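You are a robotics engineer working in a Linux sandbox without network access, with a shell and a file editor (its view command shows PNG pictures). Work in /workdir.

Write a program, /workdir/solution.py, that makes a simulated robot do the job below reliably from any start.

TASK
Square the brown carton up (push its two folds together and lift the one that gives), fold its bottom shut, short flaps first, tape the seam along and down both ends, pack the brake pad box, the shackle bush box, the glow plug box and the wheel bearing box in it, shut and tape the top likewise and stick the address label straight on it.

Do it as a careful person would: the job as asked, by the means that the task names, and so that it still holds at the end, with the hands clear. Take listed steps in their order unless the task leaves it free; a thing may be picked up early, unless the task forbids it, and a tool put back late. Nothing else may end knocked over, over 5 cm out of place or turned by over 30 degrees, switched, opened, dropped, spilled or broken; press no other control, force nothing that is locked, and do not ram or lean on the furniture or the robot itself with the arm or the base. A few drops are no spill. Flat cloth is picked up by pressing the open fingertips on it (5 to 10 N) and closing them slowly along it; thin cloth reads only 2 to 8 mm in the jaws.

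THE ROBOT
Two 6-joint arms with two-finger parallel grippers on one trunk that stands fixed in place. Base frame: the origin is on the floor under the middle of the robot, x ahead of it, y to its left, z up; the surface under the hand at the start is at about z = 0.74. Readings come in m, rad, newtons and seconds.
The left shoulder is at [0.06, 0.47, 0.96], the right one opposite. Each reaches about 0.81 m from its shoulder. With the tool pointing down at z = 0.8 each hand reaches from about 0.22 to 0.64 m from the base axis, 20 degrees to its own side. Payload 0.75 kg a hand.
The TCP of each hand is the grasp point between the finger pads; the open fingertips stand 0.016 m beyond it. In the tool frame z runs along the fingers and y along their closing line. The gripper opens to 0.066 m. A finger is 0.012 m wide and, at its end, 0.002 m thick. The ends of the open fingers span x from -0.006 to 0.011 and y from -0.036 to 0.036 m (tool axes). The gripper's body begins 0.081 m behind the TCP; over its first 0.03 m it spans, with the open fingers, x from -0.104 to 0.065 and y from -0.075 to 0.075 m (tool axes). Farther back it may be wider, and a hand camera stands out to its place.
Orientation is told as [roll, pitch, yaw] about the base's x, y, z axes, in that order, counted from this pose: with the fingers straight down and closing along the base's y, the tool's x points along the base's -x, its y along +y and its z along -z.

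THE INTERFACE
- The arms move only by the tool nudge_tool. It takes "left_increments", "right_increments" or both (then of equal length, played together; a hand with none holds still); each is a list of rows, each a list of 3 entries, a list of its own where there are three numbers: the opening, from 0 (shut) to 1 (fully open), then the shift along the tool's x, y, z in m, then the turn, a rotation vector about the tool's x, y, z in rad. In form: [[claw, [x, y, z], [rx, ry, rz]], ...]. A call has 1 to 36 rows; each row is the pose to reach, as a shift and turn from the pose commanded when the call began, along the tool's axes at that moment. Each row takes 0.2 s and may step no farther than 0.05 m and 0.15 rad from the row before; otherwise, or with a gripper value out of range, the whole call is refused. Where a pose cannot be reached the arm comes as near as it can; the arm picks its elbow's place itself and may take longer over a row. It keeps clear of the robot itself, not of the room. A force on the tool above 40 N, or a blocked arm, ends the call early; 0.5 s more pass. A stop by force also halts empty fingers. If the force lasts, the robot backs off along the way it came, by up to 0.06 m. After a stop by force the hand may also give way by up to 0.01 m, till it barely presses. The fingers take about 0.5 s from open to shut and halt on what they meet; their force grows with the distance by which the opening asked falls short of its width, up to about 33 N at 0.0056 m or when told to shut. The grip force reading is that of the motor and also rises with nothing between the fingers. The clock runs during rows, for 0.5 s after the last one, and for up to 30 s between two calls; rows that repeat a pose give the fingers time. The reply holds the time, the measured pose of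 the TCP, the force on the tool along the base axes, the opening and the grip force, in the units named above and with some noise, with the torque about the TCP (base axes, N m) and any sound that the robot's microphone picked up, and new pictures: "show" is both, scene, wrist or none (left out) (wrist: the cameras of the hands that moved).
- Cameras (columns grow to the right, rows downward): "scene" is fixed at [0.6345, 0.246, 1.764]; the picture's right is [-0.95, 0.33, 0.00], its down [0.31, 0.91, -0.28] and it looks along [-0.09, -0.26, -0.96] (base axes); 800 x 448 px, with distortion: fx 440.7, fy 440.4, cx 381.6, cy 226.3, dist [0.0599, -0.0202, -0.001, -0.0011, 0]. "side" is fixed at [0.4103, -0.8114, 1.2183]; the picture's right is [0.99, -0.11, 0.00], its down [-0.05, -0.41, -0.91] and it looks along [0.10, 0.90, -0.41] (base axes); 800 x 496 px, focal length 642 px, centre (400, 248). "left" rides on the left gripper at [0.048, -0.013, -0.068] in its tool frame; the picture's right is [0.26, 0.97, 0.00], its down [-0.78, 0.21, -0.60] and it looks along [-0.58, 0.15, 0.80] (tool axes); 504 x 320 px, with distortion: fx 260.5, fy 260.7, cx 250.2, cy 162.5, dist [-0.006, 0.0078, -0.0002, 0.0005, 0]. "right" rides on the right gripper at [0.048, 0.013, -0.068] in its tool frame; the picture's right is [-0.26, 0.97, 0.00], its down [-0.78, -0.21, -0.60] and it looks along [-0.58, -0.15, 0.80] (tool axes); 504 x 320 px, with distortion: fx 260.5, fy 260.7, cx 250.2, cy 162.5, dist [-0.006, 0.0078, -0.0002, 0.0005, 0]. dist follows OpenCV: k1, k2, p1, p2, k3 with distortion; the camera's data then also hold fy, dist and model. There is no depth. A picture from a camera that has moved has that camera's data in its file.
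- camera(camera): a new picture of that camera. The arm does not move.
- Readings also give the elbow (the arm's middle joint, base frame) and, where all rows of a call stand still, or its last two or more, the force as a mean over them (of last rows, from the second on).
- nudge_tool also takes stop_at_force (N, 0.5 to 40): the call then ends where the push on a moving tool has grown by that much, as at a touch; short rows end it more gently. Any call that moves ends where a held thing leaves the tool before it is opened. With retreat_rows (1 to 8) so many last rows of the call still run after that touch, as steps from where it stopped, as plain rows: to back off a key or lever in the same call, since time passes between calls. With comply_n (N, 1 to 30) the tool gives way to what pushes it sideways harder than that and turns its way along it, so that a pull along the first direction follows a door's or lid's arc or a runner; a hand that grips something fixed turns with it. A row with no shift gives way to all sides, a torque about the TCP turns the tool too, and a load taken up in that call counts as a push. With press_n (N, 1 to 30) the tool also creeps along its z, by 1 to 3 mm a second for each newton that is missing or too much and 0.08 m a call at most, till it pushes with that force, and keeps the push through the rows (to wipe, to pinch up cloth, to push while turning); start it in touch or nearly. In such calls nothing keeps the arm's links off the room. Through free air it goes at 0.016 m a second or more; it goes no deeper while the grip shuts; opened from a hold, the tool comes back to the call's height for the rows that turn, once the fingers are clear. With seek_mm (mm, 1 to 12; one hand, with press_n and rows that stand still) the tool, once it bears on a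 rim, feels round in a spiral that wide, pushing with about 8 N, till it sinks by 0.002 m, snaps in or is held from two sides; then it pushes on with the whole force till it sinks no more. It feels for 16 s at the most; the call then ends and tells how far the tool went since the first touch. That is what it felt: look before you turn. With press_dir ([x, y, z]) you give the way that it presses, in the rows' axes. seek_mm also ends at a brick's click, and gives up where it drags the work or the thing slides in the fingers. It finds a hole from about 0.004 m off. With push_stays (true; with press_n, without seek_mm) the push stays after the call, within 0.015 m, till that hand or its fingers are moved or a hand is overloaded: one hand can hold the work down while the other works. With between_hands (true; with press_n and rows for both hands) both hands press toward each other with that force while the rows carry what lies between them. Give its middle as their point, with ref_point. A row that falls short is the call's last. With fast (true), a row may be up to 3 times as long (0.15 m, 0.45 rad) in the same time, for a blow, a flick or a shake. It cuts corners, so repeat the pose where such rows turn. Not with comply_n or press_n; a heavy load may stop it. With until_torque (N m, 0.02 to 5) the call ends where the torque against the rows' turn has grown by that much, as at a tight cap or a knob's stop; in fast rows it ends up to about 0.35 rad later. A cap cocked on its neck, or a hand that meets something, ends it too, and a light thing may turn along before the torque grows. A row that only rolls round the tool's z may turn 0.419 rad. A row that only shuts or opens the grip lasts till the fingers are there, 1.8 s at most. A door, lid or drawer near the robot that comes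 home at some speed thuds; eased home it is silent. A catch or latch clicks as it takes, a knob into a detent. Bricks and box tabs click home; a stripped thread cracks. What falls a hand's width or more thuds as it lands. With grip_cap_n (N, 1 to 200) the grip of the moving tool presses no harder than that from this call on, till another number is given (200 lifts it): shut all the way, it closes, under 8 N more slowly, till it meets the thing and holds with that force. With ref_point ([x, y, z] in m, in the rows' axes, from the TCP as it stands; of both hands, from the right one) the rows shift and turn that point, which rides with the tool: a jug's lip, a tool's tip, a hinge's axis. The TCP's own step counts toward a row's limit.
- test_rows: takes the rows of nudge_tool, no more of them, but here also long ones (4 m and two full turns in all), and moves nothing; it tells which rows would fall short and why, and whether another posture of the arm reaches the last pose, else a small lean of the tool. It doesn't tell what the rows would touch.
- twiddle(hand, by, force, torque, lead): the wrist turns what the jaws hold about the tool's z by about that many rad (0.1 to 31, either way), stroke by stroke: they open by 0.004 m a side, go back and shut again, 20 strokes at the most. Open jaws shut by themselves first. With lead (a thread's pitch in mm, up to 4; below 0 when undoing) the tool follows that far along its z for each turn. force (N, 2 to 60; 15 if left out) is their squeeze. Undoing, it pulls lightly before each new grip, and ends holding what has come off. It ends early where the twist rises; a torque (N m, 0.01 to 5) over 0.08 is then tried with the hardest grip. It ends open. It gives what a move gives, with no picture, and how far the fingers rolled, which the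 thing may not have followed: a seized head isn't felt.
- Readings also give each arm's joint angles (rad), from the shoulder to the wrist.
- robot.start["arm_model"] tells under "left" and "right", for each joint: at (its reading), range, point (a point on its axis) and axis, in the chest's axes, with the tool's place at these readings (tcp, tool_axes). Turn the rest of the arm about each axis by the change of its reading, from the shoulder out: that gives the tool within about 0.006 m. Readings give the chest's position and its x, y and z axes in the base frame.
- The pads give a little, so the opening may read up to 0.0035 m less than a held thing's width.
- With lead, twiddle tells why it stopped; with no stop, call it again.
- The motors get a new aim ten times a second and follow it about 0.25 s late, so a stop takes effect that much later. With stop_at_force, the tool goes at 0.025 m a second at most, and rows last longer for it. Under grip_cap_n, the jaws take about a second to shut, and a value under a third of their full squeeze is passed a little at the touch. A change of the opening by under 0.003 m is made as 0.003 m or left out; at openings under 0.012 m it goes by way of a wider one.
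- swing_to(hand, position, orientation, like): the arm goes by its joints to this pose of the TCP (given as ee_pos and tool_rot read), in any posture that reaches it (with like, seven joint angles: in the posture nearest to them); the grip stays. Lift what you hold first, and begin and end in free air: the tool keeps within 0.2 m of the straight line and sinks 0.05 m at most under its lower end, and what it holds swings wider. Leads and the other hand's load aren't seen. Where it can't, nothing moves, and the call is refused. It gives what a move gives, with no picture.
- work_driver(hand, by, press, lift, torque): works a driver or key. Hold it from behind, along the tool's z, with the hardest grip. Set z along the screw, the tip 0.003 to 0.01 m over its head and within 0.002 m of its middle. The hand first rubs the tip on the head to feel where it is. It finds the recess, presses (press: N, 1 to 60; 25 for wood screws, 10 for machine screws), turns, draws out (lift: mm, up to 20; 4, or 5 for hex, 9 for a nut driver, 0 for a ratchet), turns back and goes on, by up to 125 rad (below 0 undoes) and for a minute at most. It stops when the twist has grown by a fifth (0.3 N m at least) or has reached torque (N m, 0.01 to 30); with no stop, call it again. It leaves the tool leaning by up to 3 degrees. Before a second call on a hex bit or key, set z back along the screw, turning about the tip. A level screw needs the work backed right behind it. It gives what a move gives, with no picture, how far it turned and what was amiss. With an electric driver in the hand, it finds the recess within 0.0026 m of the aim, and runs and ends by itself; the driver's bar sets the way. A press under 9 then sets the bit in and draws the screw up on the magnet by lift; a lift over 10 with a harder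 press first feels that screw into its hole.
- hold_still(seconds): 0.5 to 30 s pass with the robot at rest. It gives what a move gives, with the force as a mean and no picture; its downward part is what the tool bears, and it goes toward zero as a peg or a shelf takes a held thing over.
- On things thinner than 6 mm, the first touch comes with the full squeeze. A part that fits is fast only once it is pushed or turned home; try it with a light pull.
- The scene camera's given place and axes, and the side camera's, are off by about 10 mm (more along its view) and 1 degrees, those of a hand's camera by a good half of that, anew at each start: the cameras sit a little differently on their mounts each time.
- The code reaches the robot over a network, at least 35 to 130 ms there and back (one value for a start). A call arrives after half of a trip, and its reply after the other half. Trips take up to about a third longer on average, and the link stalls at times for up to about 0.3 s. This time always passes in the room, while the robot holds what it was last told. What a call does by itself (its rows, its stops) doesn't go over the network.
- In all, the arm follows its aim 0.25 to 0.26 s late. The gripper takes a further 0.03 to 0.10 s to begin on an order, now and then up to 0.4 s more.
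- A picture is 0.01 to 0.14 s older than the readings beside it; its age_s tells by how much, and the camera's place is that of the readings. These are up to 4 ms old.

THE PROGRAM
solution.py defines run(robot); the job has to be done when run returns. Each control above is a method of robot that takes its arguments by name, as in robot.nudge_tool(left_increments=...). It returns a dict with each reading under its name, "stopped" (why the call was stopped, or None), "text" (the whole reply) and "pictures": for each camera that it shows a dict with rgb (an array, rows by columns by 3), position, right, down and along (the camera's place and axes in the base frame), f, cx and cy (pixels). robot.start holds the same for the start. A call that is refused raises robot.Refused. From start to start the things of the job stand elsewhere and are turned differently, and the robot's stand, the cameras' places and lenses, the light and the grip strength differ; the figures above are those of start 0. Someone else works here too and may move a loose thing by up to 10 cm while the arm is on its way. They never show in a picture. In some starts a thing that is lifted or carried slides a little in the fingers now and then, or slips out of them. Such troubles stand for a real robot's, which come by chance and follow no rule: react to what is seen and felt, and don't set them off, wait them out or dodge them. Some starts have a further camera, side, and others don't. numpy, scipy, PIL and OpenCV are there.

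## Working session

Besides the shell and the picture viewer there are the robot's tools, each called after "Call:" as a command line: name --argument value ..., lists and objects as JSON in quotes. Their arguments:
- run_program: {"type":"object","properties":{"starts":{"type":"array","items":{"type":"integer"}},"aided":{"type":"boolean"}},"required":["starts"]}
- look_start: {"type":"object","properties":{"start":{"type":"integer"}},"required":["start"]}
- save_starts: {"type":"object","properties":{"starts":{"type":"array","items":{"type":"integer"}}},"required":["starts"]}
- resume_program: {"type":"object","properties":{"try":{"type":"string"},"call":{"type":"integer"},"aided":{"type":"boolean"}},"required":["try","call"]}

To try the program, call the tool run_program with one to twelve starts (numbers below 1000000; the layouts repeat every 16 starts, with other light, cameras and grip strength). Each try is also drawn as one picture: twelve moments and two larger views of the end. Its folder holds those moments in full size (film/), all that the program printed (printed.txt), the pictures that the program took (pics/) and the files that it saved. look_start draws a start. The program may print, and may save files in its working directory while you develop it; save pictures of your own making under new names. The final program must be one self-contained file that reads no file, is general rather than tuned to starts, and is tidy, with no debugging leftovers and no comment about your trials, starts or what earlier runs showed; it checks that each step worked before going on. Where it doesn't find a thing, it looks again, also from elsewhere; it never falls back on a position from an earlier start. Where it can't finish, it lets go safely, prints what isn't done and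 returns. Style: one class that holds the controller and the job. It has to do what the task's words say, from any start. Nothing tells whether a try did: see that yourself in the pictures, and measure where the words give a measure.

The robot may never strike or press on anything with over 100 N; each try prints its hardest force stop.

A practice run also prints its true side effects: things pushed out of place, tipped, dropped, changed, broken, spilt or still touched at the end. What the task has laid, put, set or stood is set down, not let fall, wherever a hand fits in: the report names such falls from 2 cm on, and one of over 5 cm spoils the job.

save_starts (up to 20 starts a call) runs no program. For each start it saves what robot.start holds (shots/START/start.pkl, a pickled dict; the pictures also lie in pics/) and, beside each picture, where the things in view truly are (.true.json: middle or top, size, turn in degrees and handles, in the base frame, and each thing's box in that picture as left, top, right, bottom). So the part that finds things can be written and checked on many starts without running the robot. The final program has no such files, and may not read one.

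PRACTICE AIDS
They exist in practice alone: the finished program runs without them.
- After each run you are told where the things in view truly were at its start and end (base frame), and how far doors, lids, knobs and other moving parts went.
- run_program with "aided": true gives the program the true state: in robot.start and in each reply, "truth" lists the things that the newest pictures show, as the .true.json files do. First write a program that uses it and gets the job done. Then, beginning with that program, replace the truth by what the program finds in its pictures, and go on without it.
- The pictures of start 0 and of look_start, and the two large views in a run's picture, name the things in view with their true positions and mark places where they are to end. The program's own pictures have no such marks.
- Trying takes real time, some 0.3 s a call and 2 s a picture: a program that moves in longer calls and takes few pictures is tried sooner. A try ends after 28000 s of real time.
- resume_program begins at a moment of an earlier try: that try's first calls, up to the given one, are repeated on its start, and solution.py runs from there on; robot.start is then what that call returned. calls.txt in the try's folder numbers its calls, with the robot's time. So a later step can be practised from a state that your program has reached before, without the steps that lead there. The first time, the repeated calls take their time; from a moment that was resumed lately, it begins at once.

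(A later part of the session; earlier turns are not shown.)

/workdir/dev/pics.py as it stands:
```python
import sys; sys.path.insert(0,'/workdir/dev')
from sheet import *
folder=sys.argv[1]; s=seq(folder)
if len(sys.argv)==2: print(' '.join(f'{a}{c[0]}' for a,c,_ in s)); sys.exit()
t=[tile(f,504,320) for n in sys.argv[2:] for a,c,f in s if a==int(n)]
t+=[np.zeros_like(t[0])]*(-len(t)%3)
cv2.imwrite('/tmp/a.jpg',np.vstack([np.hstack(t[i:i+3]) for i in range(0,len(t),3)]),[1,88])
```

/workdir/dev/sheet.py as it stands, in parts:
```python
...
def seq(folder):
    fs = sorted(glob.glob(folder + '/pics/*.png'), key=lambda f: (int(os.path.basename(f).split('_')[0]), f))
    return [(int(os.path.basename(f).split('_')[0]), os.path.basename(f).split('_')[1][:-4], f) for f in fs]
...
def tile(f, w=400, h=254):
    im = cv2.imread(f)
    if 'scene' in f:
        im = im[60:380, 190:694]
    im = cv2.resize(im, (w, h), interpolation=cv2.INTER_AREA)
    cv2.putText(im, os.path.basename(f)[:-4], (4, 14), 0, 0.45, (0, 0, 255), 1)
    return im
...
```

Call:
run_program --starts '[12008,12009,12010,12011,12012,12013,12014,12015,12016,12017]'

```text
start 12008: the program ran to its end; ended at 1082 s after 502 calls; force stops 0; side effects: none; picture: runs/153_start12008/film.png
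truly, at the start (base frame, m): brown carton middle [0.371, -0.074, 0.742], turned -71.0 degrees; brake pad box middle [0.615, 0.171, 0.759], turned 21.0 degrees; brown carton inside top [0.329, -0.089, 0.818], turned -71.0 degrees; shackle bush box middle [0.407, 0.132, 0.76], turned 67.0 degrees; glow plug box middle [0.31, 0.138, 0.752], turned -104.0 degrees; wheel bearing box middle [0.501, 0.084, 0.751], turned -86.0 degrees; address label middle [0.409, 0.285, 0.815], turned -90.0 degrees; brown carton front bottom flap middle [0.287, -0.103, 0.742], turned to 0.0 degrees (shut 90.0, open 0.0); brown carton left bottom flap middle [0.279, -0.069, 0.748], turned to 0.0 degrees (shut 90.0, open 0.0); brown carton back bottom flap middle [0.336, -0.245, 0.751], turned to 0.0 degrees (shut 90.0, open 0.0); brown carton left wall middle [0.359, -0.041, 0.748], turned to 2.0 degrees (shut 90.0, open 0.0); brown carton back wall middle [0.42, -0.216, 0.751], turned to 178.0 degrees (shut 90.0, open 0.0); brown carton right bottom flap middle [0.351, -0.277, 0.744], turned to -0.0 degrees (shut 90.0, open 0.0); brown carton right wall middle [0.432, -0.249, 0.744], turned to 2.0 degrees (shut 90.0, open 0.0); brown carton left top flap middle [0.44, -0.013, 0.748], turned to 0.0 degrees (shut 90.0, open 0.0); brown carton front top flap middle [0.455, -0.045, 0.742], turned to 0.0 degrees (shut 90.0, open 0.0)
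truly, at the end (base frame, m): brown carton middle [0.369, -0.214, 0.792], turned 165.0 degrees; brake pad box middle [0.363, -0.135, 0.765], turned -105.0 degrees; brown carton inside top [0.389, -0.14, 0.748], turned 165.0 degrees; shackle bush box middle [0.414, -0.151, 0.766], turned 75.0 degrees; glow plug box middle [0.39, -0.141, 0.796], turned -105.0 degrees; wheel bearing box middle [0.386, -0.144, 0.819], turned -101.0 degrees; address label middle [0.399, -0.108, 0.845], turned -106.0 degrees; brown carton front top flap middle [0.379, -0.177, 0.843], turned to 90.1 degrees (shut 90.0, open 0.0); brown carton back top flap middle [0.399, -0.102, 0.843], turned to 90.3 degrees (shut 90.0, open 0.0); red tape gun middle [0.456, -0.428, 0.769], turned 7.0 degrees; label feeder middle [0.435, 0.285, 0.777], turned -90.0 degrees; brown carton left top flap middle [0.46, -0.16, 0.839], turned to 90.0 degrees (shut 90.0, open 0.0); brown carton right top flap middle [0.318, -0.12, 0.839], turned to 90.0 degrees (shut 90.0, open 0.0); brown carton back wall middle [0.409, -0.066, 0.792], turned to 90.4 degrees (shut 90.0, open 0.0); seventeen millimetre socket middle [0.317, -0.529, 0.76], turned -90.0 degrees; fifteen millimetre socket middle [0.317, -0.585, 0.76], turned -90.0 degrees
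truly, parts that move: brown carton front bottom flap turns from 90 (shut) to 0 (open) degrees: 0 at the start, 0 to 90.3 on the way, 90 at the end; brown carton left bottom flap turns from 90 (shut) to 0 (open) degrees: 0 at the start, 0 to 156.3 on the way, 89.7 at the end; brown carton back bottom flap turns from 90 (shut) to 0 (open) degrees: 0 at the start, -2.1 to 90.4 on the way, 90 at the end; brown carton left wall turns from 90 (shut) to 0 (open) degrees: 2 at the start, 2 to 135 on the way, 89.6 at the end; brown carton back wall turns from 90 (shut) to 0 (open) degrees: 178 at the start, 45 to 178 on the way, 90.4 at the end; brown carton right bottom flap turns from 90 (shut) to 0 (open) degrees: -0 at the start, -0 to 170.4 on the way, 89.7 at the end; brown carton right wall turns from 90 (shut) to 0 (open) degrees: 2 at the start, 2 to 135 on the way, 89.6 at the end; brown carton left top flap turns from 90 (shut) to 0 (open) degrees: 0 at the start, -1.4 to 165.4 on the way, 90 at the end
The carton is packed, taped and labelled.

start 12009: the program ran to its end; ended at 1122 s after 533 calls; force stops 0; side effects: none; picture: runs/153_start12009/film.png
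truly, at the start (base frame, m): brown carton middle [0.392, -0.118, 0.742], turned -92.0 degrees; brake pad box middle [0.341, 0.061, 0.759], turned 0.0 degrees; brown carton inside top [0.348, -0.117, 0.818], turned -92.0 degrees; shackle bush box middle [0.467, 0.051, 0.76], turned 166.0 degrees; glow plug box middle [0.479, 0.233, 0.752], turned 91.0 degrees; wheel bearing box middle [0.565, 0.058, 0.751], turned -85.0 degrees; address label middle [0.334, 0.188, 0.815], turned -89.0 degrees; brown carton back wall middle [0.388, -0.268, 0.751], turned to 178.0 degrees (shut 90.0, open 0.0); brown carton back bottom flap middle [0.299, -0.266, 0.751], turned to 0.0 degrees (shut 90.0, open 0.0); label feeder middle [0.36, 0.188, 0.777], turned -89.0 degrees; brown carton left wall middle [0.393, -0.083, 0.748], turned to 2.0 degrees (shut 90.0, open 0.0); brown carton front bottom flap middle [0.304, -0.116, 0.742], turned to 0.0 degrees (shut 90.0, open 0.0); brown carton right wall middle [0.387, -0.303, 0.744], turned to 2.0 degrees (shut 90.0, open 0.0); brown carton back top flap middle [0.477, -0.271, 0.751], turned to 0.0 degrees (shut 90.0, open 0.0); brown carton left bottom flap middle [0.308, -0.081, 0.748], turned to 0.0 degrees (shut 90.0, open 0.0); brown carton right bottom flap middle [0.302, -0.301, 0.744], turned to -0.0 degrees (shut 90.0, open 0.0)
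truly, at the end (base frame, m): brown carton middle [0.367, -0.211, 0.792], turned 164.0 degrees; brake pad box middle [0.363, -0.134, 0.765], turned -105.0 degrees; brown carton inside top [0.388, -0.137, 0.748], turned 164.0 degrees; shackle bush box middle [0.414, -0.146, 0.766], turned -105.0 degrees; glow plug box middle [0.388, -0.138, 0.796], turned 75.0 degrees; wheel bearing box middle [0.388, -0.139, 0.819], turned -105.0 degrees; address label middle [0.395, -0.101, 0.845], turned -105.0 degrees; label feeder middle [0.36, 0.189, 0.777], turned -89.0 degrees; brown carton front top flap middle [0.377, -0.174, 0.843], turned to 90.1 degrees (shut 90.0, open 0.0); brown carton back top flap middle [0.398, -0.1, 0.843], turned to 90.3 degrees (shut 90.0, open 0.0); red tape gun middle [0.457, -0.476, 0.769], turned 5.0 degrees; brown carton right top flap middle [0.317, -0.117, 0.839], turned to 90.0 degrees (shut 90.0, open 0.0); brown carton back wall middle [0.408, -0.063, 0.792], turned to 90.4 degrees (shut 90.0, open 0.0); brown carton left top flap middle [0.459, -0.157, 0.839], turned to 90.0 degrees (shut 90.0, open 0.0); seventeen millimetre socket middle [0.317, -0.579, 0.76], turned -90.0 degrees; brown carton right wall middle [0.28, -0.106, 0.792], turned to 89.6 degrees (shut 90.0, open 0.0)
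truly, parts that move: brown carton back wall turns from 90 (shut) to 0 (open) degrees: 178 at the start, 45 to 178 on the way, 90.4 at the end; brown carton back bottom flap turns from 90 (shut) to 0 (open) degrees: 0 at the start, -2.2 to 90.4 on the way, 90 at the end; brown carton left wall turns from 90 (shut) to 0 (open) degrees: 2 at the start, 2 to 135 on the way, 89.6 at the end; brown carton front bottom flap turns from 90 (shut) to 0 (open) degrees: 0 at the start, 0 to 90.4 on the way, 90 at the end; brown carton right wall turns from 90 (shut) to 0 (open) degrees: 2 at the start, 2 to 135 on the way, 89.6 at the end; brown carton back top flap turns from 90 (shut) to 0 (open) degrees: 0 at the start, -102.8 to 90.4 on the way, 90.3 at the end; brown carton left bottom flap turns from 90 (shut) to 0 (open) degrees: 0 at the start, 0 to 158.6 on the way, 89.7 at the end; brown carton right bottom flap turns from 90 (shut) to 0 (open) degrees: -0 at the start, -0 to 161.6 on the way, 89.7 at the end
pack the shackle bush box: the shackle bush box is not in the jaws
pack the glow plug box: a move ended early: stopped in row 9 (right hand): the held thing left the tool; the commanded pose is now the measured one
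The carton is packed, taped and labelled.

start 12010: the program ran to its end; ended at 1044 s after 497 calls; force stops 0; side effects: none; picture: runs/153_start12010/film.png
truly, at the start (base frame, m): brown carton middle [0.44, -0.091, 0.742], turned -68.0 degrees; brake pad box middle [0.333, 0.115, 0.759], turned 71.0 degrees; brown carton inside top [0.398, -0.107, 0.818], turned -68.0 degrees; shackle bush box middle [0.611, 0.13, 0.76], turned -37.0 degrees; glow plug box middle [0.433, 0.106, 0.752], turned -90.0 degrees; wheel bearing box middle [0.635, 0.244, 0.751], turned 97.0 degrees; address label middle [0.404, 0.259, 0.815], turned -97.0 degrees; label feeder middle [0.43, 0.256, 0.777], turned -97.0 degrees; brown carton left bottom flap middle [0.348, -0.09, 0.748], turned to 0.0 degrees (shut 90.0, open 0.0); brown carton front bottom flap middle [0.357, -0.124, 0.742], turned to 0.0 degrees (shut 90.0, open 0.0); brown carton left wall middle [0.427, -0.058, 0.748], turned to 2.0 degrees (shut 90.0, open 0.0); brown carton left top flap middle [0.505, -0.026, 0.748], turned to 0.0 degrees (shut 90.0, open 0.0); brown carton back bottom flap middle [0.413, -0.263, 0.751], turned to 0.0 degrees (shut 90.0, open 0.0); brown carton right bottom flap middle [0.43, -0.294, 0.744], turned to -0.0 degrees (shut 90.0, open 0.0); brown carton back wall middle [0.496, -0.23, 0.751], turned to 178.0 degrees (shut 90.0, open 0.0); brown carton front top flap middle [0.522, -0.057, 0.742], turned to 0.0 degrees (shut 90.0, open 0.0)
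truly, at the end (base frame, m): brown carton middle [0.374, -0.214, 0.792], turned 164.0 degrees; brake pad box middle [0.367, -0.134, 0.765], turned 76.0 degrees; brown carton inside top [0.395, -0.14, 0.748], turned 164.0 degrees; shackle bush box middle [0.417, -0.148, 0.766], turned -104.0 degrees; glow plug box middle [0.394, -0.139, 0.796], turned -103.0 degrees; wheel bearing box middle [0.389, -0.139, 0.819], turned 80.0 degrees; address label middle [0.402, -0.106, 0.845], turned -107.0 degrees; brown carton front top flap middle [0.385, -0.177, 0.843], turned to 90.1 degrees (shut 90.0, open 0.0); brown carton back top flap middle [0.4, -0.101, 0.843], turned to 90.3 degrees (shut 90.0, open 0.0); label feeder middle [0.43, 0.256, 0.777], turned -97.0 degrees; red tape gun middle [0.458, -0.437, 0.769], turned -8.0 degrees; brown carton right top flap middle [0.321, -0.117, 0.839], turned to 90.0 degrees (shut 90.0, open 0.0); brown carton left top flap middle [0.463, -0.16, 0.839], turned to 90.0 degrees (shut 90.0, open 0.0); brown carton back wall middle [0.41, -0.064, 0.792], turned to 92.5 degrees (shut 90.0, open 0.0); seventeen millimetre socket middle [0.317, -0.529, 0.76], turned -90.0 degrees; fifteen millimetre socket middle [0.317, -0.585, 0.76], turned -90.0 degrees
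truly, parts that move: brown carton left bottom flap turns from 90 (shut) to 0 (open) degrees: 0 at the start, 0 to 163.1 on the way, 89.7 at the end; brown carton front bottom flap turns from 90 (shut) to 0 (open) degrees: 0 at the start, 0 to 90.3 on the way, 90 at the end; brown carton left wall turns from 90 (shut) to 0 (open) degrees: 2 at the start, 2 to 135 on the way, 87.5 at the end; brown carton left top flap turns from 90 (shut) to 0 (open) degrees: 0 at the start, -1.5 to 160.3 on the way, 90 at the end; brown carton back bottom flap turns from 90 (shut) to 0 (open) degrees: 0 at the start, -1.6 to 90.3 on the way, 90 at the end; brown carton right bottom flap turns from 90 (shut) to 0 (open) degrees: -0 at the start, -0 to 160.7 on the way, 89.7 at the end; brown carton back wall turns from 90 (shut) to 0 (open) degrees: 178 at the start, 45 to 178 on the way, 92.5 at the end; brown carton front top flap turns from 90 (shut) to 0 (open) degrees: 0 at the start, -101.7 to 90.3 on the way, 90.1 at the end
The carton is packed, taped and labelled.

start 12011: the program ran to its end; ended at 599 s after 327 calls; force stops 0; side effects: none; picture: runs/153_start12011/film.png
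truly, at the start (base frame, m): brown carton middle [0.42, -0.2, 0.742], turned -121.0 degrees; brake pad box middle [0.254, 0.094, 0.759], turned 94.0 degrees; brown carton inside top [0.382, -0.177, 0.818], turned -121.0 degrees; shackle bush box middle [0.588, 0.168, 0.76], turned 123.0 degrees; glow plug box middle [0.345, 0.042, 0.752], turned 115.0 degrees; wheel bearing box middle [0.454, -0.004, 0.751], turned -84.0 degrees; address label middle [0.34, 0.179, 0.815], turned -85.0 degrees; label feeder middle [0.366, 0.182, 0.777], turned -85.0 degrees; brown carton left bottom flap middle [0.365, -0.126, 0.748], turned to 0.0 degrees (shut 90.0, open 0.0); brown carton front bottom flap middle [0.344, -0.155, 0.742], turned to 0.0 degrees (shut 90.0, open 0.0); brown carton back bottom flap middle [0.268, -0.284, 0.751], turned to 0.0 degrees (shut 90.0, open 0.0); brown carton left wall middle [0.438, -0.169, 0.748], turned to 2.0 degrees (shut 90.0, open 0.0); brown carton back wall middle [0.344, -0.329, 0.751], turned to 178.0 degrees (shut 90.0, open 0.0); brown carton right bottom flap middle [0.253, -0.316, 0.744], turned to -0.0 degrees (shut 90.0, open 0.0); brown carton right wall middle [0.326, -0.359, 0.744], turned to 2.0 degrees (shut 90.0, open 0.0); brown carton left top flap middle [0.511, -0.213, 0.748], turned to 0.0 degrees (shut 90.0, open 0.0)
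truly, at the end (base frame, m): brown carton middle [0.393, -0.285, 0.866], turned -16.0 degrees; brake pad box middle [0.254, 0.094, 0.759], turned 94.0 degrees; brown carton inside top [0.414, -0.211, 0.911], turned -16.0 degrees; shackle bush box middle [0.588, 0.168, 0.76], turned 123.0 degrees; glow plug box middle [0.345, 0.042, 0.752], turned 115.0 degrees; wheel bearing box middle [0.451, 0.001, 0.751], turned -92.0 degrees; address label middle [0.34, 0.179, 0.815], turned -85.0 degrees; brown carton front bottom flap middle [0.401, -0.257, 0.941], turned to 50.5 degrees (shut 90.0, open 0.0); brown carton right bottom flap middle [0.487, -0.232, 0.914], turned to 88.9 degrees (shut 90.0, open 0.0); brown carton left bottom flap middle [0.345, -0.192, 0.914], turned to 88.4 degrees (shut 90.0, open 0.0); brown carton back bottom flap middle [0.437, -0.143, 0.955], turned to 6.6 degrees (shut 90.0, open 0.0); brown carton right wall middle [0.523, -0.243, 0.866], turned to 88.8 degrees (shut 90.0, open 0.0); label feeder middle [0.366, 0.182, 0.777], turned -85.0 degrees; brown carton left wall middle [0.308, -0.18, 0.866], turned to 88.8 degrees (shut 90.0, open 0.0); brown carton front top flap middle [0.394, -0.28, 0.778], turned to 7.4 degrees (shut 90.0, open 0.0); brown carton back wall middle [0.439, -0.138, 0.866], turned to 91.2 degrees (shut 90.0, open 0.0)
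truly, parts that move: brown carton left bottom flap turns from 90 (shut) to 0 (open) degrees: 0 at the start, 0 to 161.1 on the way, 88.4 at the end; brown carton front bottom flap turns from 90 (shut) to 0 (open) degrees: 0 at the start, 0 to 90.3 on the way, 50.5 at the end; brown carton back bottom flap turns from 90 (shut) to 0 (open) degrees: 0 at the start, -2 to 6.8 on the way, 6.6 at the end; brown carton left wall turns from 90 (shut) to 0 (open) degrees: 2 at the start, 2 to 135 on the way, 88.8 at the end; brown carton back wall turns from 90 (shut) to 0 (open) degrees: 178 at the start, 45 to 178 on the way, 91.2 at the end; brown carton right bottom flap turns from 90 (shut) to 0 (open) degrees: -0 at the start, -0 to 161.7 on the way, 88.9 at the end; brown carton right wall turns from 90 (shut) to 0 (open) degrees: 2 at the start, 2 to 135 on the way, 88.8 at the end; brown carton left top flap turns from 90 (shut) to 0 (open) degrees: 0 at the start, 0 to 0.3 on the way, 0.3 at the end
Not done: fold the bottom's long flaps, tape the bottom, turn the carton over, spread the top's long flaps, make room for packing, pack the brake pad box, pack the shackle bush box, pack the glow plug box, pack the wheel bearing box, bring the carton back, fold the top's short flaps, fold the top's long flaps, tape the top, stick the label on

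start 12012: the program ran to its end; ended at 1074 s after 511 calls; force stops 0; side effects: none; picture: runs/153_start12012/film.png
truly, at the start (base frame, m): brake pad box middle [0.33, 0.177, 0.759], turned -94.0 degrees; brown carton inside top [0.41, -0.025, 0.818], turned -90.0 degrees; shackle bush box middle [0.678, 0.224, 0.76], turned 68.0 degrees; glow plug box middle [0.415, 0.177, 0.752], turned -91.0 degrees; wheel bearing box middle [0.542, 0.268, 0.751], turned 94.0 degrees; address label middle [0.39, 0.317, 0.815], turned -90.0 degrees; label feeder middle [0.416, 0.317, 0.777], turned -90.0 degrees; brown carton back bottom flap middle [0.366, -0.175, 0.751], turned to 0.0 degrees (shut 90.0, open 0.0); brown carton front bottom flap middle [0.366, -0.025, 0.742], turned to 0.0 degrees (shut 90.0, open 0.0); brown carton left bottom flap middle [0.37, 0.01, 0.748], turned to 0.0 degrees (shut 90.0, open 0.0); brown carton right bottom flap middle [0.37, -0.21, 0.744], turned to -0.0 degrees (shut 90.0, open 0.0); brown carton back wall middle [0.455, -0.175, 0.751], turned to 178.0 degrees (shut 90.0, open 0.0); brown carton left wall middle [0.455, 0.01, 0.748], turned to 2.0 degrees (shut 90.0, open 0.0); brown carton right wall middle [0.455, -0.21, 0.744], turned to 2.0 degrees (shut 90.0, open 0.0); brown carton back top flap middle [0.544, -0.175, 0.751], turned to 0.0 degrees (shut 90.0, open 0.0); brown carton front top flap middle [0.544, -0.025, 0.742], turned to 0.0 degrees (shut 90.0, open 0.0)
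truly, at the end (base frame, m): brown carton middle [0.365, -0.214, 0.792], turned 164.0 degrees; brake pad box middle [0.361, -0.133, 0.765], turned -105.0 degrees; brown carton inside top [0.387, -0.14, 0.748], turned 164.0 degrees; shackle bush box middle [0.411, -0.149, 0.766], turned 74.0 degrees; glow plug box middle [0.388, -0.141, 0.796], turned 75.0 degrees; wheel bearing box middle [0.384, -0.145, 0.819], turned 76.0 degrees; address label middle [0.397, -0.107, 0.845], turned -107.0 degrees; brown carton front top flap middle [0.376, -0.177, 0.843], turned to 90.2 degrees (shut 90.0, open 0.0); brown carton back top flap middle [0.396, -0.102, 0.843], turned to 90.3 degrees (shut 90.0, open 0.0); red tape gun middle [0.459, -0.384, 0.769], turned -2.0 degrees; seventeen millimetre socket middle [0.317, -0.479, 0.76], turned -90.0 degrees; brown carton right top flap middle [0.315, -0.119, 0.839], turned to 90.0 degrees (shut 90.0, open 0.0); brown carton left top flap middle [0.456, -0.161, 0.839], turned to 90.0 degrees (shut 90.0, open 0.0); brown carton back wall middle [0.406, -0.066, 0.792], turned to 90.8 degrees (shut 90.0, open 0.0); fifteen millimetre socket middle [0.317, -0.535, 0.76], turned -90.0 degrees; label feeder middle [0.416, 0.317, 0.777], turned -90.0 degrees
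truly, parts that move: brown carton back bottom flap turns from 90 (shut) to 0 (open) degrees: 0 at the start, -2.1 to 90.4 on the way, 90 at the end; brown carton front bottom flap turns from 90 (shut) to 0 (open) degrees: 0 at the start, 0 to 90.4 on the way, 90 at the end; brown carton left bottom flap turns from 90 (shut) to 0 (open) degrees: 0 at the start, 0 to 159 on the way, 89.7 at the end; brown carton right bottom flap turns from 90 (shut) to 0 (open) degrees: -0 at the start, -0 to 165.9 on the way, 89.7 at the end; brown carton back wall turns from 90 (shut) to 0 (open) degrees: 178 at the start, 45 to 178 on the way, 90.8 at the end; brown carton left wall turns from 90 (shut) to 0 (open) degrees: 2 at the start, 2 to 135 on the way, 89.2 at the end; brown carton right wall turns from 90 (shut) to 0 (open) degrees: 2 at the start, 2 to 135 on the way, 89.2 at the end; brown carton back top flap turns from 90 (shut) to 0 (open) degrees: 0 at the start, -104.3 to 90.3 on the way, 90.3 at the end
The carton is packed, taped and labelled.

start 12013: the program ran to its end; ended at 1074 s after 507 calls; force stops 0; side effects: none; picture: runs/153_start12013/film.png
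truly, at the start (base frame, m): brown carton middle [0.384, -0.106, 0.742], turned -81.0 degrees; brake pad box middle [0.354, 0.115, 0.759], turned 11.0 degrees; brown carton inside top [0.34, -0.112, 0.818], turned -81.0 degrees; shackle bush box middle [0.56, 0.237, 0.76], turned -19.0 degrees; glow plug box middle [0.675, 0.184, 0.752], turned -95.0 degrees; wheel bearing box middle [0.476, 0.106, 0.751], turned -146.0 degrees; address label middle [0.328, 0.272, 0.815], turned -111.0 degrees; brown carton left bottom flap middle [0.295, -0.084, 0.748], turned to 0.0 degrees (shut 90.0, open 0.0); brown carton left wall middle [0.379, -0.071, 0.748], turned to 2.0 degrees (shut 90.0, open 0.0); brown carton front bottom flap middle [0.296, -0.119, 0.742], turned to 0.0 degrees (shut 90.0, open 0.0); brown carton left top flap middle [0.463, -0.058, 0.748], turned to 0.0 degrees (shut 90.0, open 0.0); label feeder middle [0.352, 0.262, 0.777], turned -111.0 degrees; brown carton front top flap middle [0.472, -0.092, 0.742], turned to 0.0 degrees (shut 90.0, open 0.0); brown carton back bottom flap middle [0.319, -0.267, 0.751], turned to 0.0 degrees (shut 90.0, open 0.0); brown carton back wall middle [0.407, -0.254, 0.751], turned to 178.0 degrees (shut 90.0, open 0.0); brown carton back top flap middle [0.495, -0.24, 0.751], turned to 0.0 degrees (shut 90.0, open 0.0)
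truly, at the end (base frame, m): brown carton middle [0.366, -0.215, 0.792], turned 163.0 degrees; brake pad box middle [0.362, -0.135, 0.765], turned 75.0 degrees; brown carton inside top [0.389, -0.142, 0.748], turned 163.0 degrees; shackle bush box middle [0.413, -0.147, 0.766], turned 75.0 degrees; glow plug box middle [0.388, -0.142, 0.796], turned 75.0 degrees; wheel bearing box middle [0.385, -0.144, 0.819], turned -105.0 degrees; address label middle [0.393, -0.104, 0.845], turned -107.0 degrees; brown carton front top flap middle [0.378, -0.178, 0.843], turned to 90.0 degrees (shut 90.0, open 0.0); label feeder middle [0.352, 0.262, 0.777], turned -111.0 degrees; brown carton back top flap middle [0.396, -0.103, 0.843], turned to 90.3 degrees (shut 90.0, open 0.0); red tape gun middle [0.458, -0.438, 0.769], turned -6.0 degrees; brown carton right top flap middle [0.317, -0.118, 0.839], turned to 90.0 degrees (shut 90.0, open 0.0); brown carton left top flap middle [0.457, -0.163, 0.839], turned to 90.0 degrees (shut 90.0, open 0.0); seventeen millimetre socket middle [0.317, -0.529, 0.76], turned -90.0 degrees; brown carton back wall middle [0.407, -0.067, 0.792], turned to 91.8 degrees (shut 90.0, open 0.0); fifteen millimetre socket middle [0.317, -0.585, 0.76], turned -90.0 degrees
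truly, parts that move: brown carton left bottom flap turns from 90 (shut) to 0 (open) degrees: 0 at the start, 0 to 158 on the way, 89.7 at the end; brown carton left wall turns from 90 (shut) to 0 (open) degrees: 2 at the start, 2 to 135 on the way, 88.2 at the end; brown carton front bottom flap turns from 90 (shut) to 0 (open) degrees: 0 at the start, -0.1 to 90.3 on the way, 90 at the end; brown carton left top flap turns from 90 (shut) to 0 (open) degrees: 0 at the start, 0 to 162.1 on the way, 90 at the end; brown carton front top flap turns from 90 (shut) to 0 (open) degrees: 0 at the start, -104.6 to 90.3 on the way, 90 at the end; brown carton back bottom flap turns from 90 (shut) to 0 (open) degrees: 0 at the start, -1.7 to 90.3 on the way, 90 at the end; brown carton back wall turns from 90 (shut) to 0 (open) degrees: 178 at the start, 45 to 178 on the way, 91.8 at the end; brown carton back top flap turns from 90 (shut) to 0 (open) degrees: 0 at the start, -105.8 to 90.4 on the way, 90.3 at the end
The carton is packed, taped and labelled.

start 12014: the program ran to its end; ended at 1072 s after 509 calls; force stops 0; side effects: none; picture: runs/153_start12014/film.png
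truly, at the start (base frame, m): brown carton middle [0.47, -0.059, 0.742], turned -86.0 degrees; brake pad box middle [0.408, 0.119, 0.759], turned -162.0 degrees; brown carton inside top [0.425, -0.062, 0.818], turned -86.0 degrees; shackle bush box middle [0.544, 0.29, 0.76], turned 110.0 degrees; glow plug box middle [0.61, 0.189, 0.752], turned 166.0 degrees; wheel bearing box middle [0.556, 0.106, 0.751], turned -83.0 degrees; address label middle [0.362, 0.27, 0.815], turned -79.0 degrees; label feeder middle [0.388, 0.276, 0.777], turned -79.0 degrees; brown carton front bottom flap middle [0.381, -0.064, 0.742], turned to 0.0 degrees (shut 90.0, open 0.0); brown carton back bottom flap middle [0.391, -0.214, 0.751], turned to 0.0 degrees (shut 90.0, open 0.0); brown carton left bottom flap middle [0.383, -0.029, 0.748], turned to 0.0 degrees (shut 90.0, open 0.0); brown carton right bottom flap middle [0.397, -0.249, 0.744], turned to -0.0 degrees (shut 90.0, open 0.0); brown carton back wall middle [0.479, -0.208, 0.751], turned to 178.0 degrees (shut 90.0, open 0.0); brown carton left wall middle [0.467, -0.024, 0.748], turned to 2.0 degrees (shut 90.0, open 0.0); brown carton front top flap middle [0.558, -0.053, 0.742], turned to 0.0 degrees (shut 90.0, open 0.0); brown carton back top flap middle [0.568, -0.203, 0.751], turned to 0.0 degrees (shut 90.0, open 0.0)
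truly, at the end (base frame, m): brown carton middle [0.374, -0.217, 0.792], turned 163.0 degrees; brake pad box middle [0.368, -0.138, 0.765], turned -105.0 degrees; brown carton inside top [0.396, -0.144, 0.748], turned 163.0 degrees; shackle bush box middle [0.42, -0.152, 0.766], turned -105.0 degrees; glow plug box middle [0.395, -0.143, 0.796], turned -105.0 degrees; wheel bearing box middle [0.392, -0.146, 0.819], turned -104.0 degrees; address label middle [0.401, -0.108, 0.845], turned -107.0 degrees; brown carton front top flap middle [0.385, -0.181, 0.843], turned to 90.0 degrees (shut 90.0, open 0.0); brown carton back top flap middle [0.403, -0.106, 0.843], turned to 90.3 degrees (shut 90.0, open 0.0); label feeder middle [0.388, 0.276, 0.777], turned -79.0 degrees; red tape gun middle [0.459, -0.441, 0.769], turned -6.0 degrees; brown carton left top flap middle [0.464, -0.166, 0.839], turned to 90.0 degrees (shut 90.0, open 0.0); brown carton right top flap middle [0.324, -0.121, 0.839], turned to 90.0 degrees (shut 90.0, open 0.0); brown carton back wall middle [0.415, -0.069, 0.792], turned to 91.5 degrees (shut 90.0, open 0.0); seventeen millimetre socket middle [0.317, -0.529, 0.76], turned -90.0 degrees; fifteen millimetre socket middle [0.317, -0.585, 0.76], turned -90.0 degrees
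truly, parts that move: brown carton front bottom flap turns from 90 (shut) to 0 (open) degrees: 0 at the start, 0 to 90.4 on the way, 90 at the end; brown carton back bottom flap turns from 90 (shut) to 0 (open) degrees: 0 at the start, -2.3 to 90.3 on the way, 90 at the end; brown carton left bottom flap turns from 90 (shut) to 0 (open) degrees: 0 at the start, 0 to 159.3 on the way, 89.7 at the end; brown carton right bottom flap turns from 90 (shut) to 0 (open) degrees: -0 at the start, -0 to 161.8 on the way, 89.7 at the end; brown carton back wall turns from 90 (shut) to 0 (open) degrees: 178 at the start, 45 to 178 on the way, 91.5 at the end; brown carton left wall turns from 90 (shut) to 0 (open) degrees: 2 at the start, 2 to 135 on the way, 88.5 at the end; brown carton front top flap turns from 90 (shut) to 0 (open) degrees: 0 at the start, -103.4 to 90.3 on the way, 90 at the end; brown carton back top flap turns from 90 (shut) to 0 (open) degrees: 0 at the start, -103.7 to 90.3 on the way, 90.3 at the end
The carton is packed, taped and labelled.

start 12015: the program ran to its end; ended at 1169 s after 570 calls; force stops 0; side effects: none; picture: runs/153_start12015/film.png
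truly, at the start (base frame, m): brown carton middle [0.405, -0.125, 0.742], turned -90.0 degrees; brake pad box middle [0.296, 0.049, 0.759], turned 74.0 degrees; brown carton inside top [0.36, -0.125, 0.818], turned -90.0 degrees; shackle bush box middle [0.527, 0.168, 0.76], turned -37.0 degrees; glow plug box middle [0.577, 0.08, 0.752], turned -12.0 degrees; wheel bearing box middle [0.436, 0.042, 0.751], turned -44.0 degrees; address label middle [0.34, 0.217, 0.815], turned -90.0 degrees; label feeder middle [0.366, 0.217, 0.777], turned -90.0 degrees; brown carton front bottom flap middle [0.316, -0.125, 0.742], turned to 0.0 degrees (shut 90.0, open 0.0); brown carton left bottom flap middle [0.32, -0.09, 0.748], turned to 0.0 degrees (shut 90.0, open 0.0); brown carton back bottom flap middle [0.316, -0.275, 0.751], turned to 0.0 degrees (shut 90.0, open 0.0); brown carton left wall middle [0.405, -0.09, 0.748], turned to 2.0 degrees (shut 90.0, open 0.0); brown carton back wall middle [0.405, -0.275, 0.751], turned to 178.0 degrees (shut 90.0, open 0.0); brown carton right bottom flap middle [0.32, -0.31, 0.744], turned to -0.0 degrees (shut 90.0, open 0.0); brown carton right wall middle [0.405, -0.31, 0.744], turned to 2.0 degrees (shut 90.0, open 0.0); brown carton left top flap middle [0.49, -0.09, 0.748], turned to 0.0 degrees (shut 90.0, open 0.0)
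truly, at the end (base frame, m): brown carton middle [0.37, -0.22, 0.792], turned 165.0 degrees; brake pad box middle [0.363, -0.141, 0.765], turned 75.0 degrees; brown carton inside top [0.39, -0.146, 0.748], turned 165.0 degrees; shackle bush box middle [0.414, -0.153, 0.766], turned 75.0 degrees; glow plug box middle [0.392, -0.147, 0.796], turned -105.0 degrees; wheel bearing box middle [0.388, -0.147, 0.819], turned -16.0 degrees; address label middle [0.4, -0.112, 0.845], turned -105.0 degrees; label feeder middle [0.366, 0.217, 0.777], turned -90.0 degrees; brown carton front top flap middle [0.38, -0.183, 0.843], turned to 90.1 degrees (shut 90.0, open 0.0); red tape gun middle [0.406, -0.475, 0.769], turned 3.0 degrees; brown carton back top flap middle [0.4, -0.109, 0.843], turned to 90.3 degrees (shut 90.0, open 0.0); brown carton left top flap middle [0.461, -0.165, 0.839], turned to 90.0 degrees (shut 90.0, open 0.0); brown carton right top flap middle [0.319, -0.127, 0.839], turned to 90.0 degrees (shut 90.0, open 0.0); brown carton back wall middle [0.41, -0.072, 0.792], turned to 89.8 degrees (shut 90.0, open 0.0); seventeen millimetre socket middle [0.267, -0.579, 0.76], turned -90.0 degrees; brown carton left wall middle [0.498, -0.175, 0.792], turned to 90.2 degrees (shut 90.0, open 0.0)
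truly, parts that move: brown carton front bottom flap turns from 90 (shut) to 0 (open) degrees: 0 at the start, 0 to 90.4 on the way, 90 at the end; brown carton left bottom flap turns from 90 (shut) to 0 (open) degrees: 0 at the start, 0 to 160.7 on the way, 89.7 at the end; brown carton back bottom flap turns from 90 (shut) to 0 (open) degrees: 0 at the start, -2.7 to 90.3 on the way, 90 at the end; brown carton left wall turns from 90 (shut) to 0 (open) degrees: 2 at the start, 2 to 135 on the way, 90.2 at the end; brown carton back wall turns from 90 (shut) to 0 (open) degrees: 178 at the start, 45 to 178 on the way, 89.8 at the end; brown carton right bottom flap turns from 90 (shut) to 0 (open) degrees: -0 at the start, -0 to 162.4 on the way, 89.7 at the end; brown carton right wall turns from 90 (shut) to 0 (open) degrees: 2 at the start, 2 to 135 on the way, 90.2 at the end; brown carton left top flap turns from 90 (shut) to 0 (open) degrees: 0 at the start, 0 to 163.4 on the way, 90 at the end
pack the shackle bush box: a move ended early: stopped in row 5 (left hand): the held thing left the tool; the commanded pose is now the measured one
pack the shackle bush box: a move ended early: stopped in row 6 (left hand): the held thing left the tool; the commanded pose is now the measured one
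pack the glow plug box: a move ended early: stopped in row 5 (left hand): the held thing left the tool; the commanded pose is now the measured one
pack the wheel bearing box: the wheel bearing box is not where it was
The carton is packed, taped and labelled.

start 12016: the program ran to its end; ended at 1119 s after 511 calls; force stops 0; side effects: none; picture: runs/153_start12016/film.png
truly, at the start (base frame, m): brown carton middle [0.443, -0.035, 0.742], turned -93.0 degrees; brake pad box middle [0.378, 0.154, 0.759], turned -174.0 degrees; brown carton inside top [0.398, -0.033, 0.818], turned -93.0 degrees; shackle bush box middle [0.668, 0.313, 0.76], turned -154.0 degrees; glow plug box middle [0.472, 0.165, 0.752], turned -85.0 degrees; wheel bearing box middle [0.551, 0.189, 0.751], turned 22.0 degrees; address label middle [0.443, 0.309, 0.815], turned -83.0 degrees; brown carton back bottom flap middle [0.346, -0.18, 0.751], turned to 0.0 degrees (shut 90.0, open 0.0); brown carton front bottom flap middle [0.354, -0.03, 0.742], turned to 0.0 degrees (shut 90.0, open 0.0); brown carton left bottom flap middle [0.36, 0.004, 0.748], turned to 0.0 degrees (shut 90.0, open 0.0); brown carton right bottom flap middle [0.349, -0.215, 0.744], turned to -0.0 degrees (shut 90.0, open 0.0); brown carton back wall middle [0.435, -0.185, 0.751], turned to 178.0 degrees (shut 90.0, open 0.0); label feeder middle [0.469, 0.312, 0.777], turned -83.0 degrees; brown carton left wall middle [0.445, 0.0, 0.748], turned to 2.0 degrees (shut 90.0, open 0.0); brown carton right wall middle [0.433, -0.22, 0.744], turned to 2.0 degrees (shut 90.0, open 0.0); brown carton back top flap middle [0.524, -0.189, 0.751], turned to 0.0 degrees (shut 90.0, open 0.0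)
truly, at the end (base frame, m): brown carton middle [0.383, -0.205, 0.792], turned 163.0 degrees; brake pad box middle [0.381, -0.127, 0.765], turned -106.0 degrees; brown carton inside top [0.405, -0.131, 0.748], turned 163.0 degrees; shackle bush box middle [0.43, -0.142, 0.766], turned 74.0 degrees; glow plug box middle [0.408, -0.133, 0.796], turned 75.0 degrees; wheel bearing box middle [0.404, -0.129, 0.819], turned -14.0 degrees; address label middle [0.412, -0.098, 0.845], turned -105.0 degrees; brown carton back top flap middle [0.413, -0.093, 0.843], turned to 90.3 degrees (shut 90.0, open 0.0); brown carton front top flap middle [0.394, -0.168, 0.843], turned to 90.1 degrees (shut 90.0, open 0.0); seventeen millimetre socket middle [0.367, -0.479, 0.76], turned -90.0 degrees; brown carton right top flap middle [0.333, -0.109, 0.839], turned to 90.0 degrees (shut 90.0, open 0.0); brown carton back wall middle [0.424, -0.057, 0.792], turned to 91.5 degrees (shut 90.0, open 0.0); fifteen millimetre socket middle [0.367, -0.535, 0.76], turned -90.0 degrees; red tape gun middle [0.508, -0.387, 0.769], turned -1.0 degrees; brown carton left top flap middle [0.474, -0.153, 0.839], turned to 90.0 degrees (shut 90.0, open 0.0); label feeder middle [0.469, 0.312, 0.777], turned -83.0 degrees
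truly, parts that move: brown carton back bottom flap turns from 90 (shut) to 0 (open) degrees: 0 at the start, -2.3 to 90.3 on the way, 90 at the end; brown carton front bottom flap turns from 90 (shut) to 0 (open) degrees: 0 at the start, 0 to 90.3 on the way, 90 at the end; brown carton left bottom flap turns from 90 (shut) to 0 (open) degrees: 0 at the start, 0 to 164.3 on the way, 89.7 at the end; brown carton right bottom flap turns from 90 (shut) to 0 (open) degrees: -0 at the start, -0 to 163.6 on the way, 89.7 at the end; brown carton back wall turns from 90 (shut) to 0 (open) degrees: 178 at the start, 45 to 178 on the way, 91.5 at the end; brown carton left wall turns from 90 (shut) to 0 (open) degrees: 2 at the start, 2 to 135 on the way, 88.5 at the end; brown carton right wall turns from 90 (shut) to 0 (open) degrees: 2 at the start, 2 to 135 on the way, 88.5 at the end; brown carton back top flap turns from 90 (shut) to 0 (open) degrees: 0 at the start, -104.9 to 90.3 on the way, 90.3 at the end
The carton is packed, taped and labelled.

start 12017: the program ran to its end; ended at 1287 s after 628 calls; force stops 0; side effects: call socket was pushed out of place; picture: runs/153_start12017/film.png
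truly, at the start (base frame, m): brown carton middle [0.373, -0.148, 0.742], turned -61.0 degrees; brake pad box middle [0.337, 0.139, 0.759], turned -91.0 degrees; brown carton inside top [0.334, -0.169, 0.818], turned -61.0 degrees; shackle bush box middle [0.633, 0.146, 0.76], turned -6.0 degrees; glow plug box middle [0.431, 0.067, 0.752], turned -54.0 degrees; wheel bearing box middle [0.556, 0.057, 0.751], turned 138.0 degrees; address label middle [0.423, 0.222, 0.815], turned -92.0 degrees; label feeder middle [0.449, 0.221, 0.777], turned -92.0 degrees; brown carton left bottom flap middle [0.281, -0.158, 0.748], turned to 0.0 degrees (shut 90.0, open 0.0); brown carton left wall middle [0.356, -0.117, 0.748], turned to 2.0 degrees (shut 90.0, open 0.0); brown carton front bottom flap middle [0.295, -0.191, 0.742], turned to 0.0 degrees (shut 90.0, open 0.0); brown carton left top flap middle [0.43, -0.076, 0.748], turned to 0.0 degrees (shut 90.0, open 0.0); brown carton front top flap middle [0.451, -0.105, 0.742], turned to 0.0 degrees (shut 90.0, open 0.0); brown carton back bottom flap middle [0.367, -0.322, 0.751], turned to 0.0 degrees (shut 90.0, open 0.0); brown carton back wall middle [0.445, -0.279, 0.751], turned to 178.0 degrees (shut 90.0, open 0.0); brown carton back top flap middle [0.523, -0.237, 0.751], turned to 0.0 degrees (shut 90.0, open 0.0)
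truly, at the end (base frame, m): brown carton middle [0.375, -0.22, 0.792], turned 165.0 degrees; brake pad box middle [0.367, -0.138, 0.765], turned 76.0 degrees; brown carton inside top [0.395, -0.146, 0.748], turned 165.0 degrees; shackle bush box middle [0.42, -0.154, 0.766], turned -103.0 degrees; glow plug box middle [0.394, -0.145, 0.796], turned 77.0 degrees; wheel bearing box middle [0.394, -0.144, 0.819], turned -15.0 degrees; address label middle [0.423, 0.222, 0.815], turned -92.0 degrees; brown carton front top flap middle [0.382, -0.194, 0.871], turned to 43.9 degrees (shut 90.0, open 0.0); brown carton back top flap middle [0.403, -0.098, 0.868], turned to 48.2 degrees (shut 90.0, open 0.0); label feeder middle [0.449, 0.221, 0.777], turned -92.0 degrees; brown carton left top flap middle [0.464, -0.165, 0.84], turned to 88.2 degrees (shut 90.0, open 0.0); red tape gun middle [0.483, -0.54, 0.767], turned 179.0 degrees; brown carton right top flap middle [0.322, -0.125, 0.84], turned to 88.2 degrees (shut 90.0, open 0.0); brown carton back wall middle [0.41, -0.07, 0.792], turned to 91.8 degrees (shut 90.0, open 0.0); brown carton left wall middle [0.501, -0.174, 0.792], turned to 88.2 degrees (shut 90.0, open 0.0); seventeen millimetre socket middle [0.314, -0.614, 0.76], turned 112.0 degrees
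truly, parts that move: brown carton left bottom flap turns from 90 (shut) to 0 (open) degrees: 0 at the start, 0 to 162.8 on the way, 89.7 at the end; brown carton left wall turns from 90 (shut) to 0 (open) degrees: 2 at the start, 2 to 135 on the way, 88.2 at the end; brown carton front bottom flap turns from 90 (shut) to 0 (open) degrees: 0 at the start, 0 to 90.3 on the way, 90 at the end; brown carton left top flap turns from 90 (shut) to 0 (open) degrees: 0 at the start, 0 to 165.1 on the way, 88.2 at the end; brown carton front top flap turns from 90 (shut) to 0 (open) degrees: 0 at the start, -102.1 to 90.4 on the way, 43.9 at the end; brown carton back bottom flap turns from 90 (shut) to 0 (open) degrees: 0 at the start, -2.1 to 90.3 on the way, 90 at the end; brown carton back wall turns from 90 (shut) to 0 (open) degrees: 178 at the start, 45 to 178 on the way, 91.8 at the end; brown carton back top flap turns from 90 (shut) to 0 (open) degrees: 0 at the start, -103.9 to 90.4 on the way, 48.2 at the end
pack the shackle bush box: the shackle bush box is not in the jaws
tape the top: a move ended early: stopped in row 16 (right hand): the held thing left the tool; the commanded pose is now the measured one
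tape the top: the tape gun is not in the jaws
tape the top: the tape gun is not in the jaws
tape the top: the tape gun is not in the jaws
tape the top: the tape gun is not in the jaws
Not done: tape the top, stick the label on
```

```bash
cd /workdir; python3 dev/pics.py runs/153_start12011 | tr ' ' '\n' | awk '$0+0>=135' | tr '\n' ' '; python3 - <<'P'
import sys; sys.path.insert(0,'/workdir/dev')
from sheet import *
s=seq('runs/153_start12011')
t=[tile(f,504,320) for a,c,f in s if 150<=a<=200][:12]
t+=[np.zeros_like(t[0])]*(-len(t)%3)
cv2.imwrite('/tmp/a.jpg',np.vstack([np.hstack(t[i:i+3]) for i in range(0,len(t),3)]),[1,88])
P
```

```text
141l 142r 143s 146r 147s 155l 156r 157s 160l 161r 162s 169l 170r 171s 173l 174r 175s 177l 178r 179s 182l 183r 184s 190l 191r 192s 195l 196r 197s 205l 206r 207s 209l 210r 211s 213l 214r 215s 218l 219r 220s 226l 227r 228s 231l 232r 233s 240l 241r 242s 244l 245r 246s 248l 249r 250s 253l 254r 255s 261l 262r 263s 266l 267r 268s 275l 276r 277s 279l 280r 281s 283l 284r 285s 288l 289r 290s 296l 297r 298s 301l 302r 303s 310l 311r 312s 314l 315r 316s 318l 319r 320s 323l 324r 325s 331l 332r 333s 336l 337r 338s 345l 346r 347s 349l 350r 351s 
```

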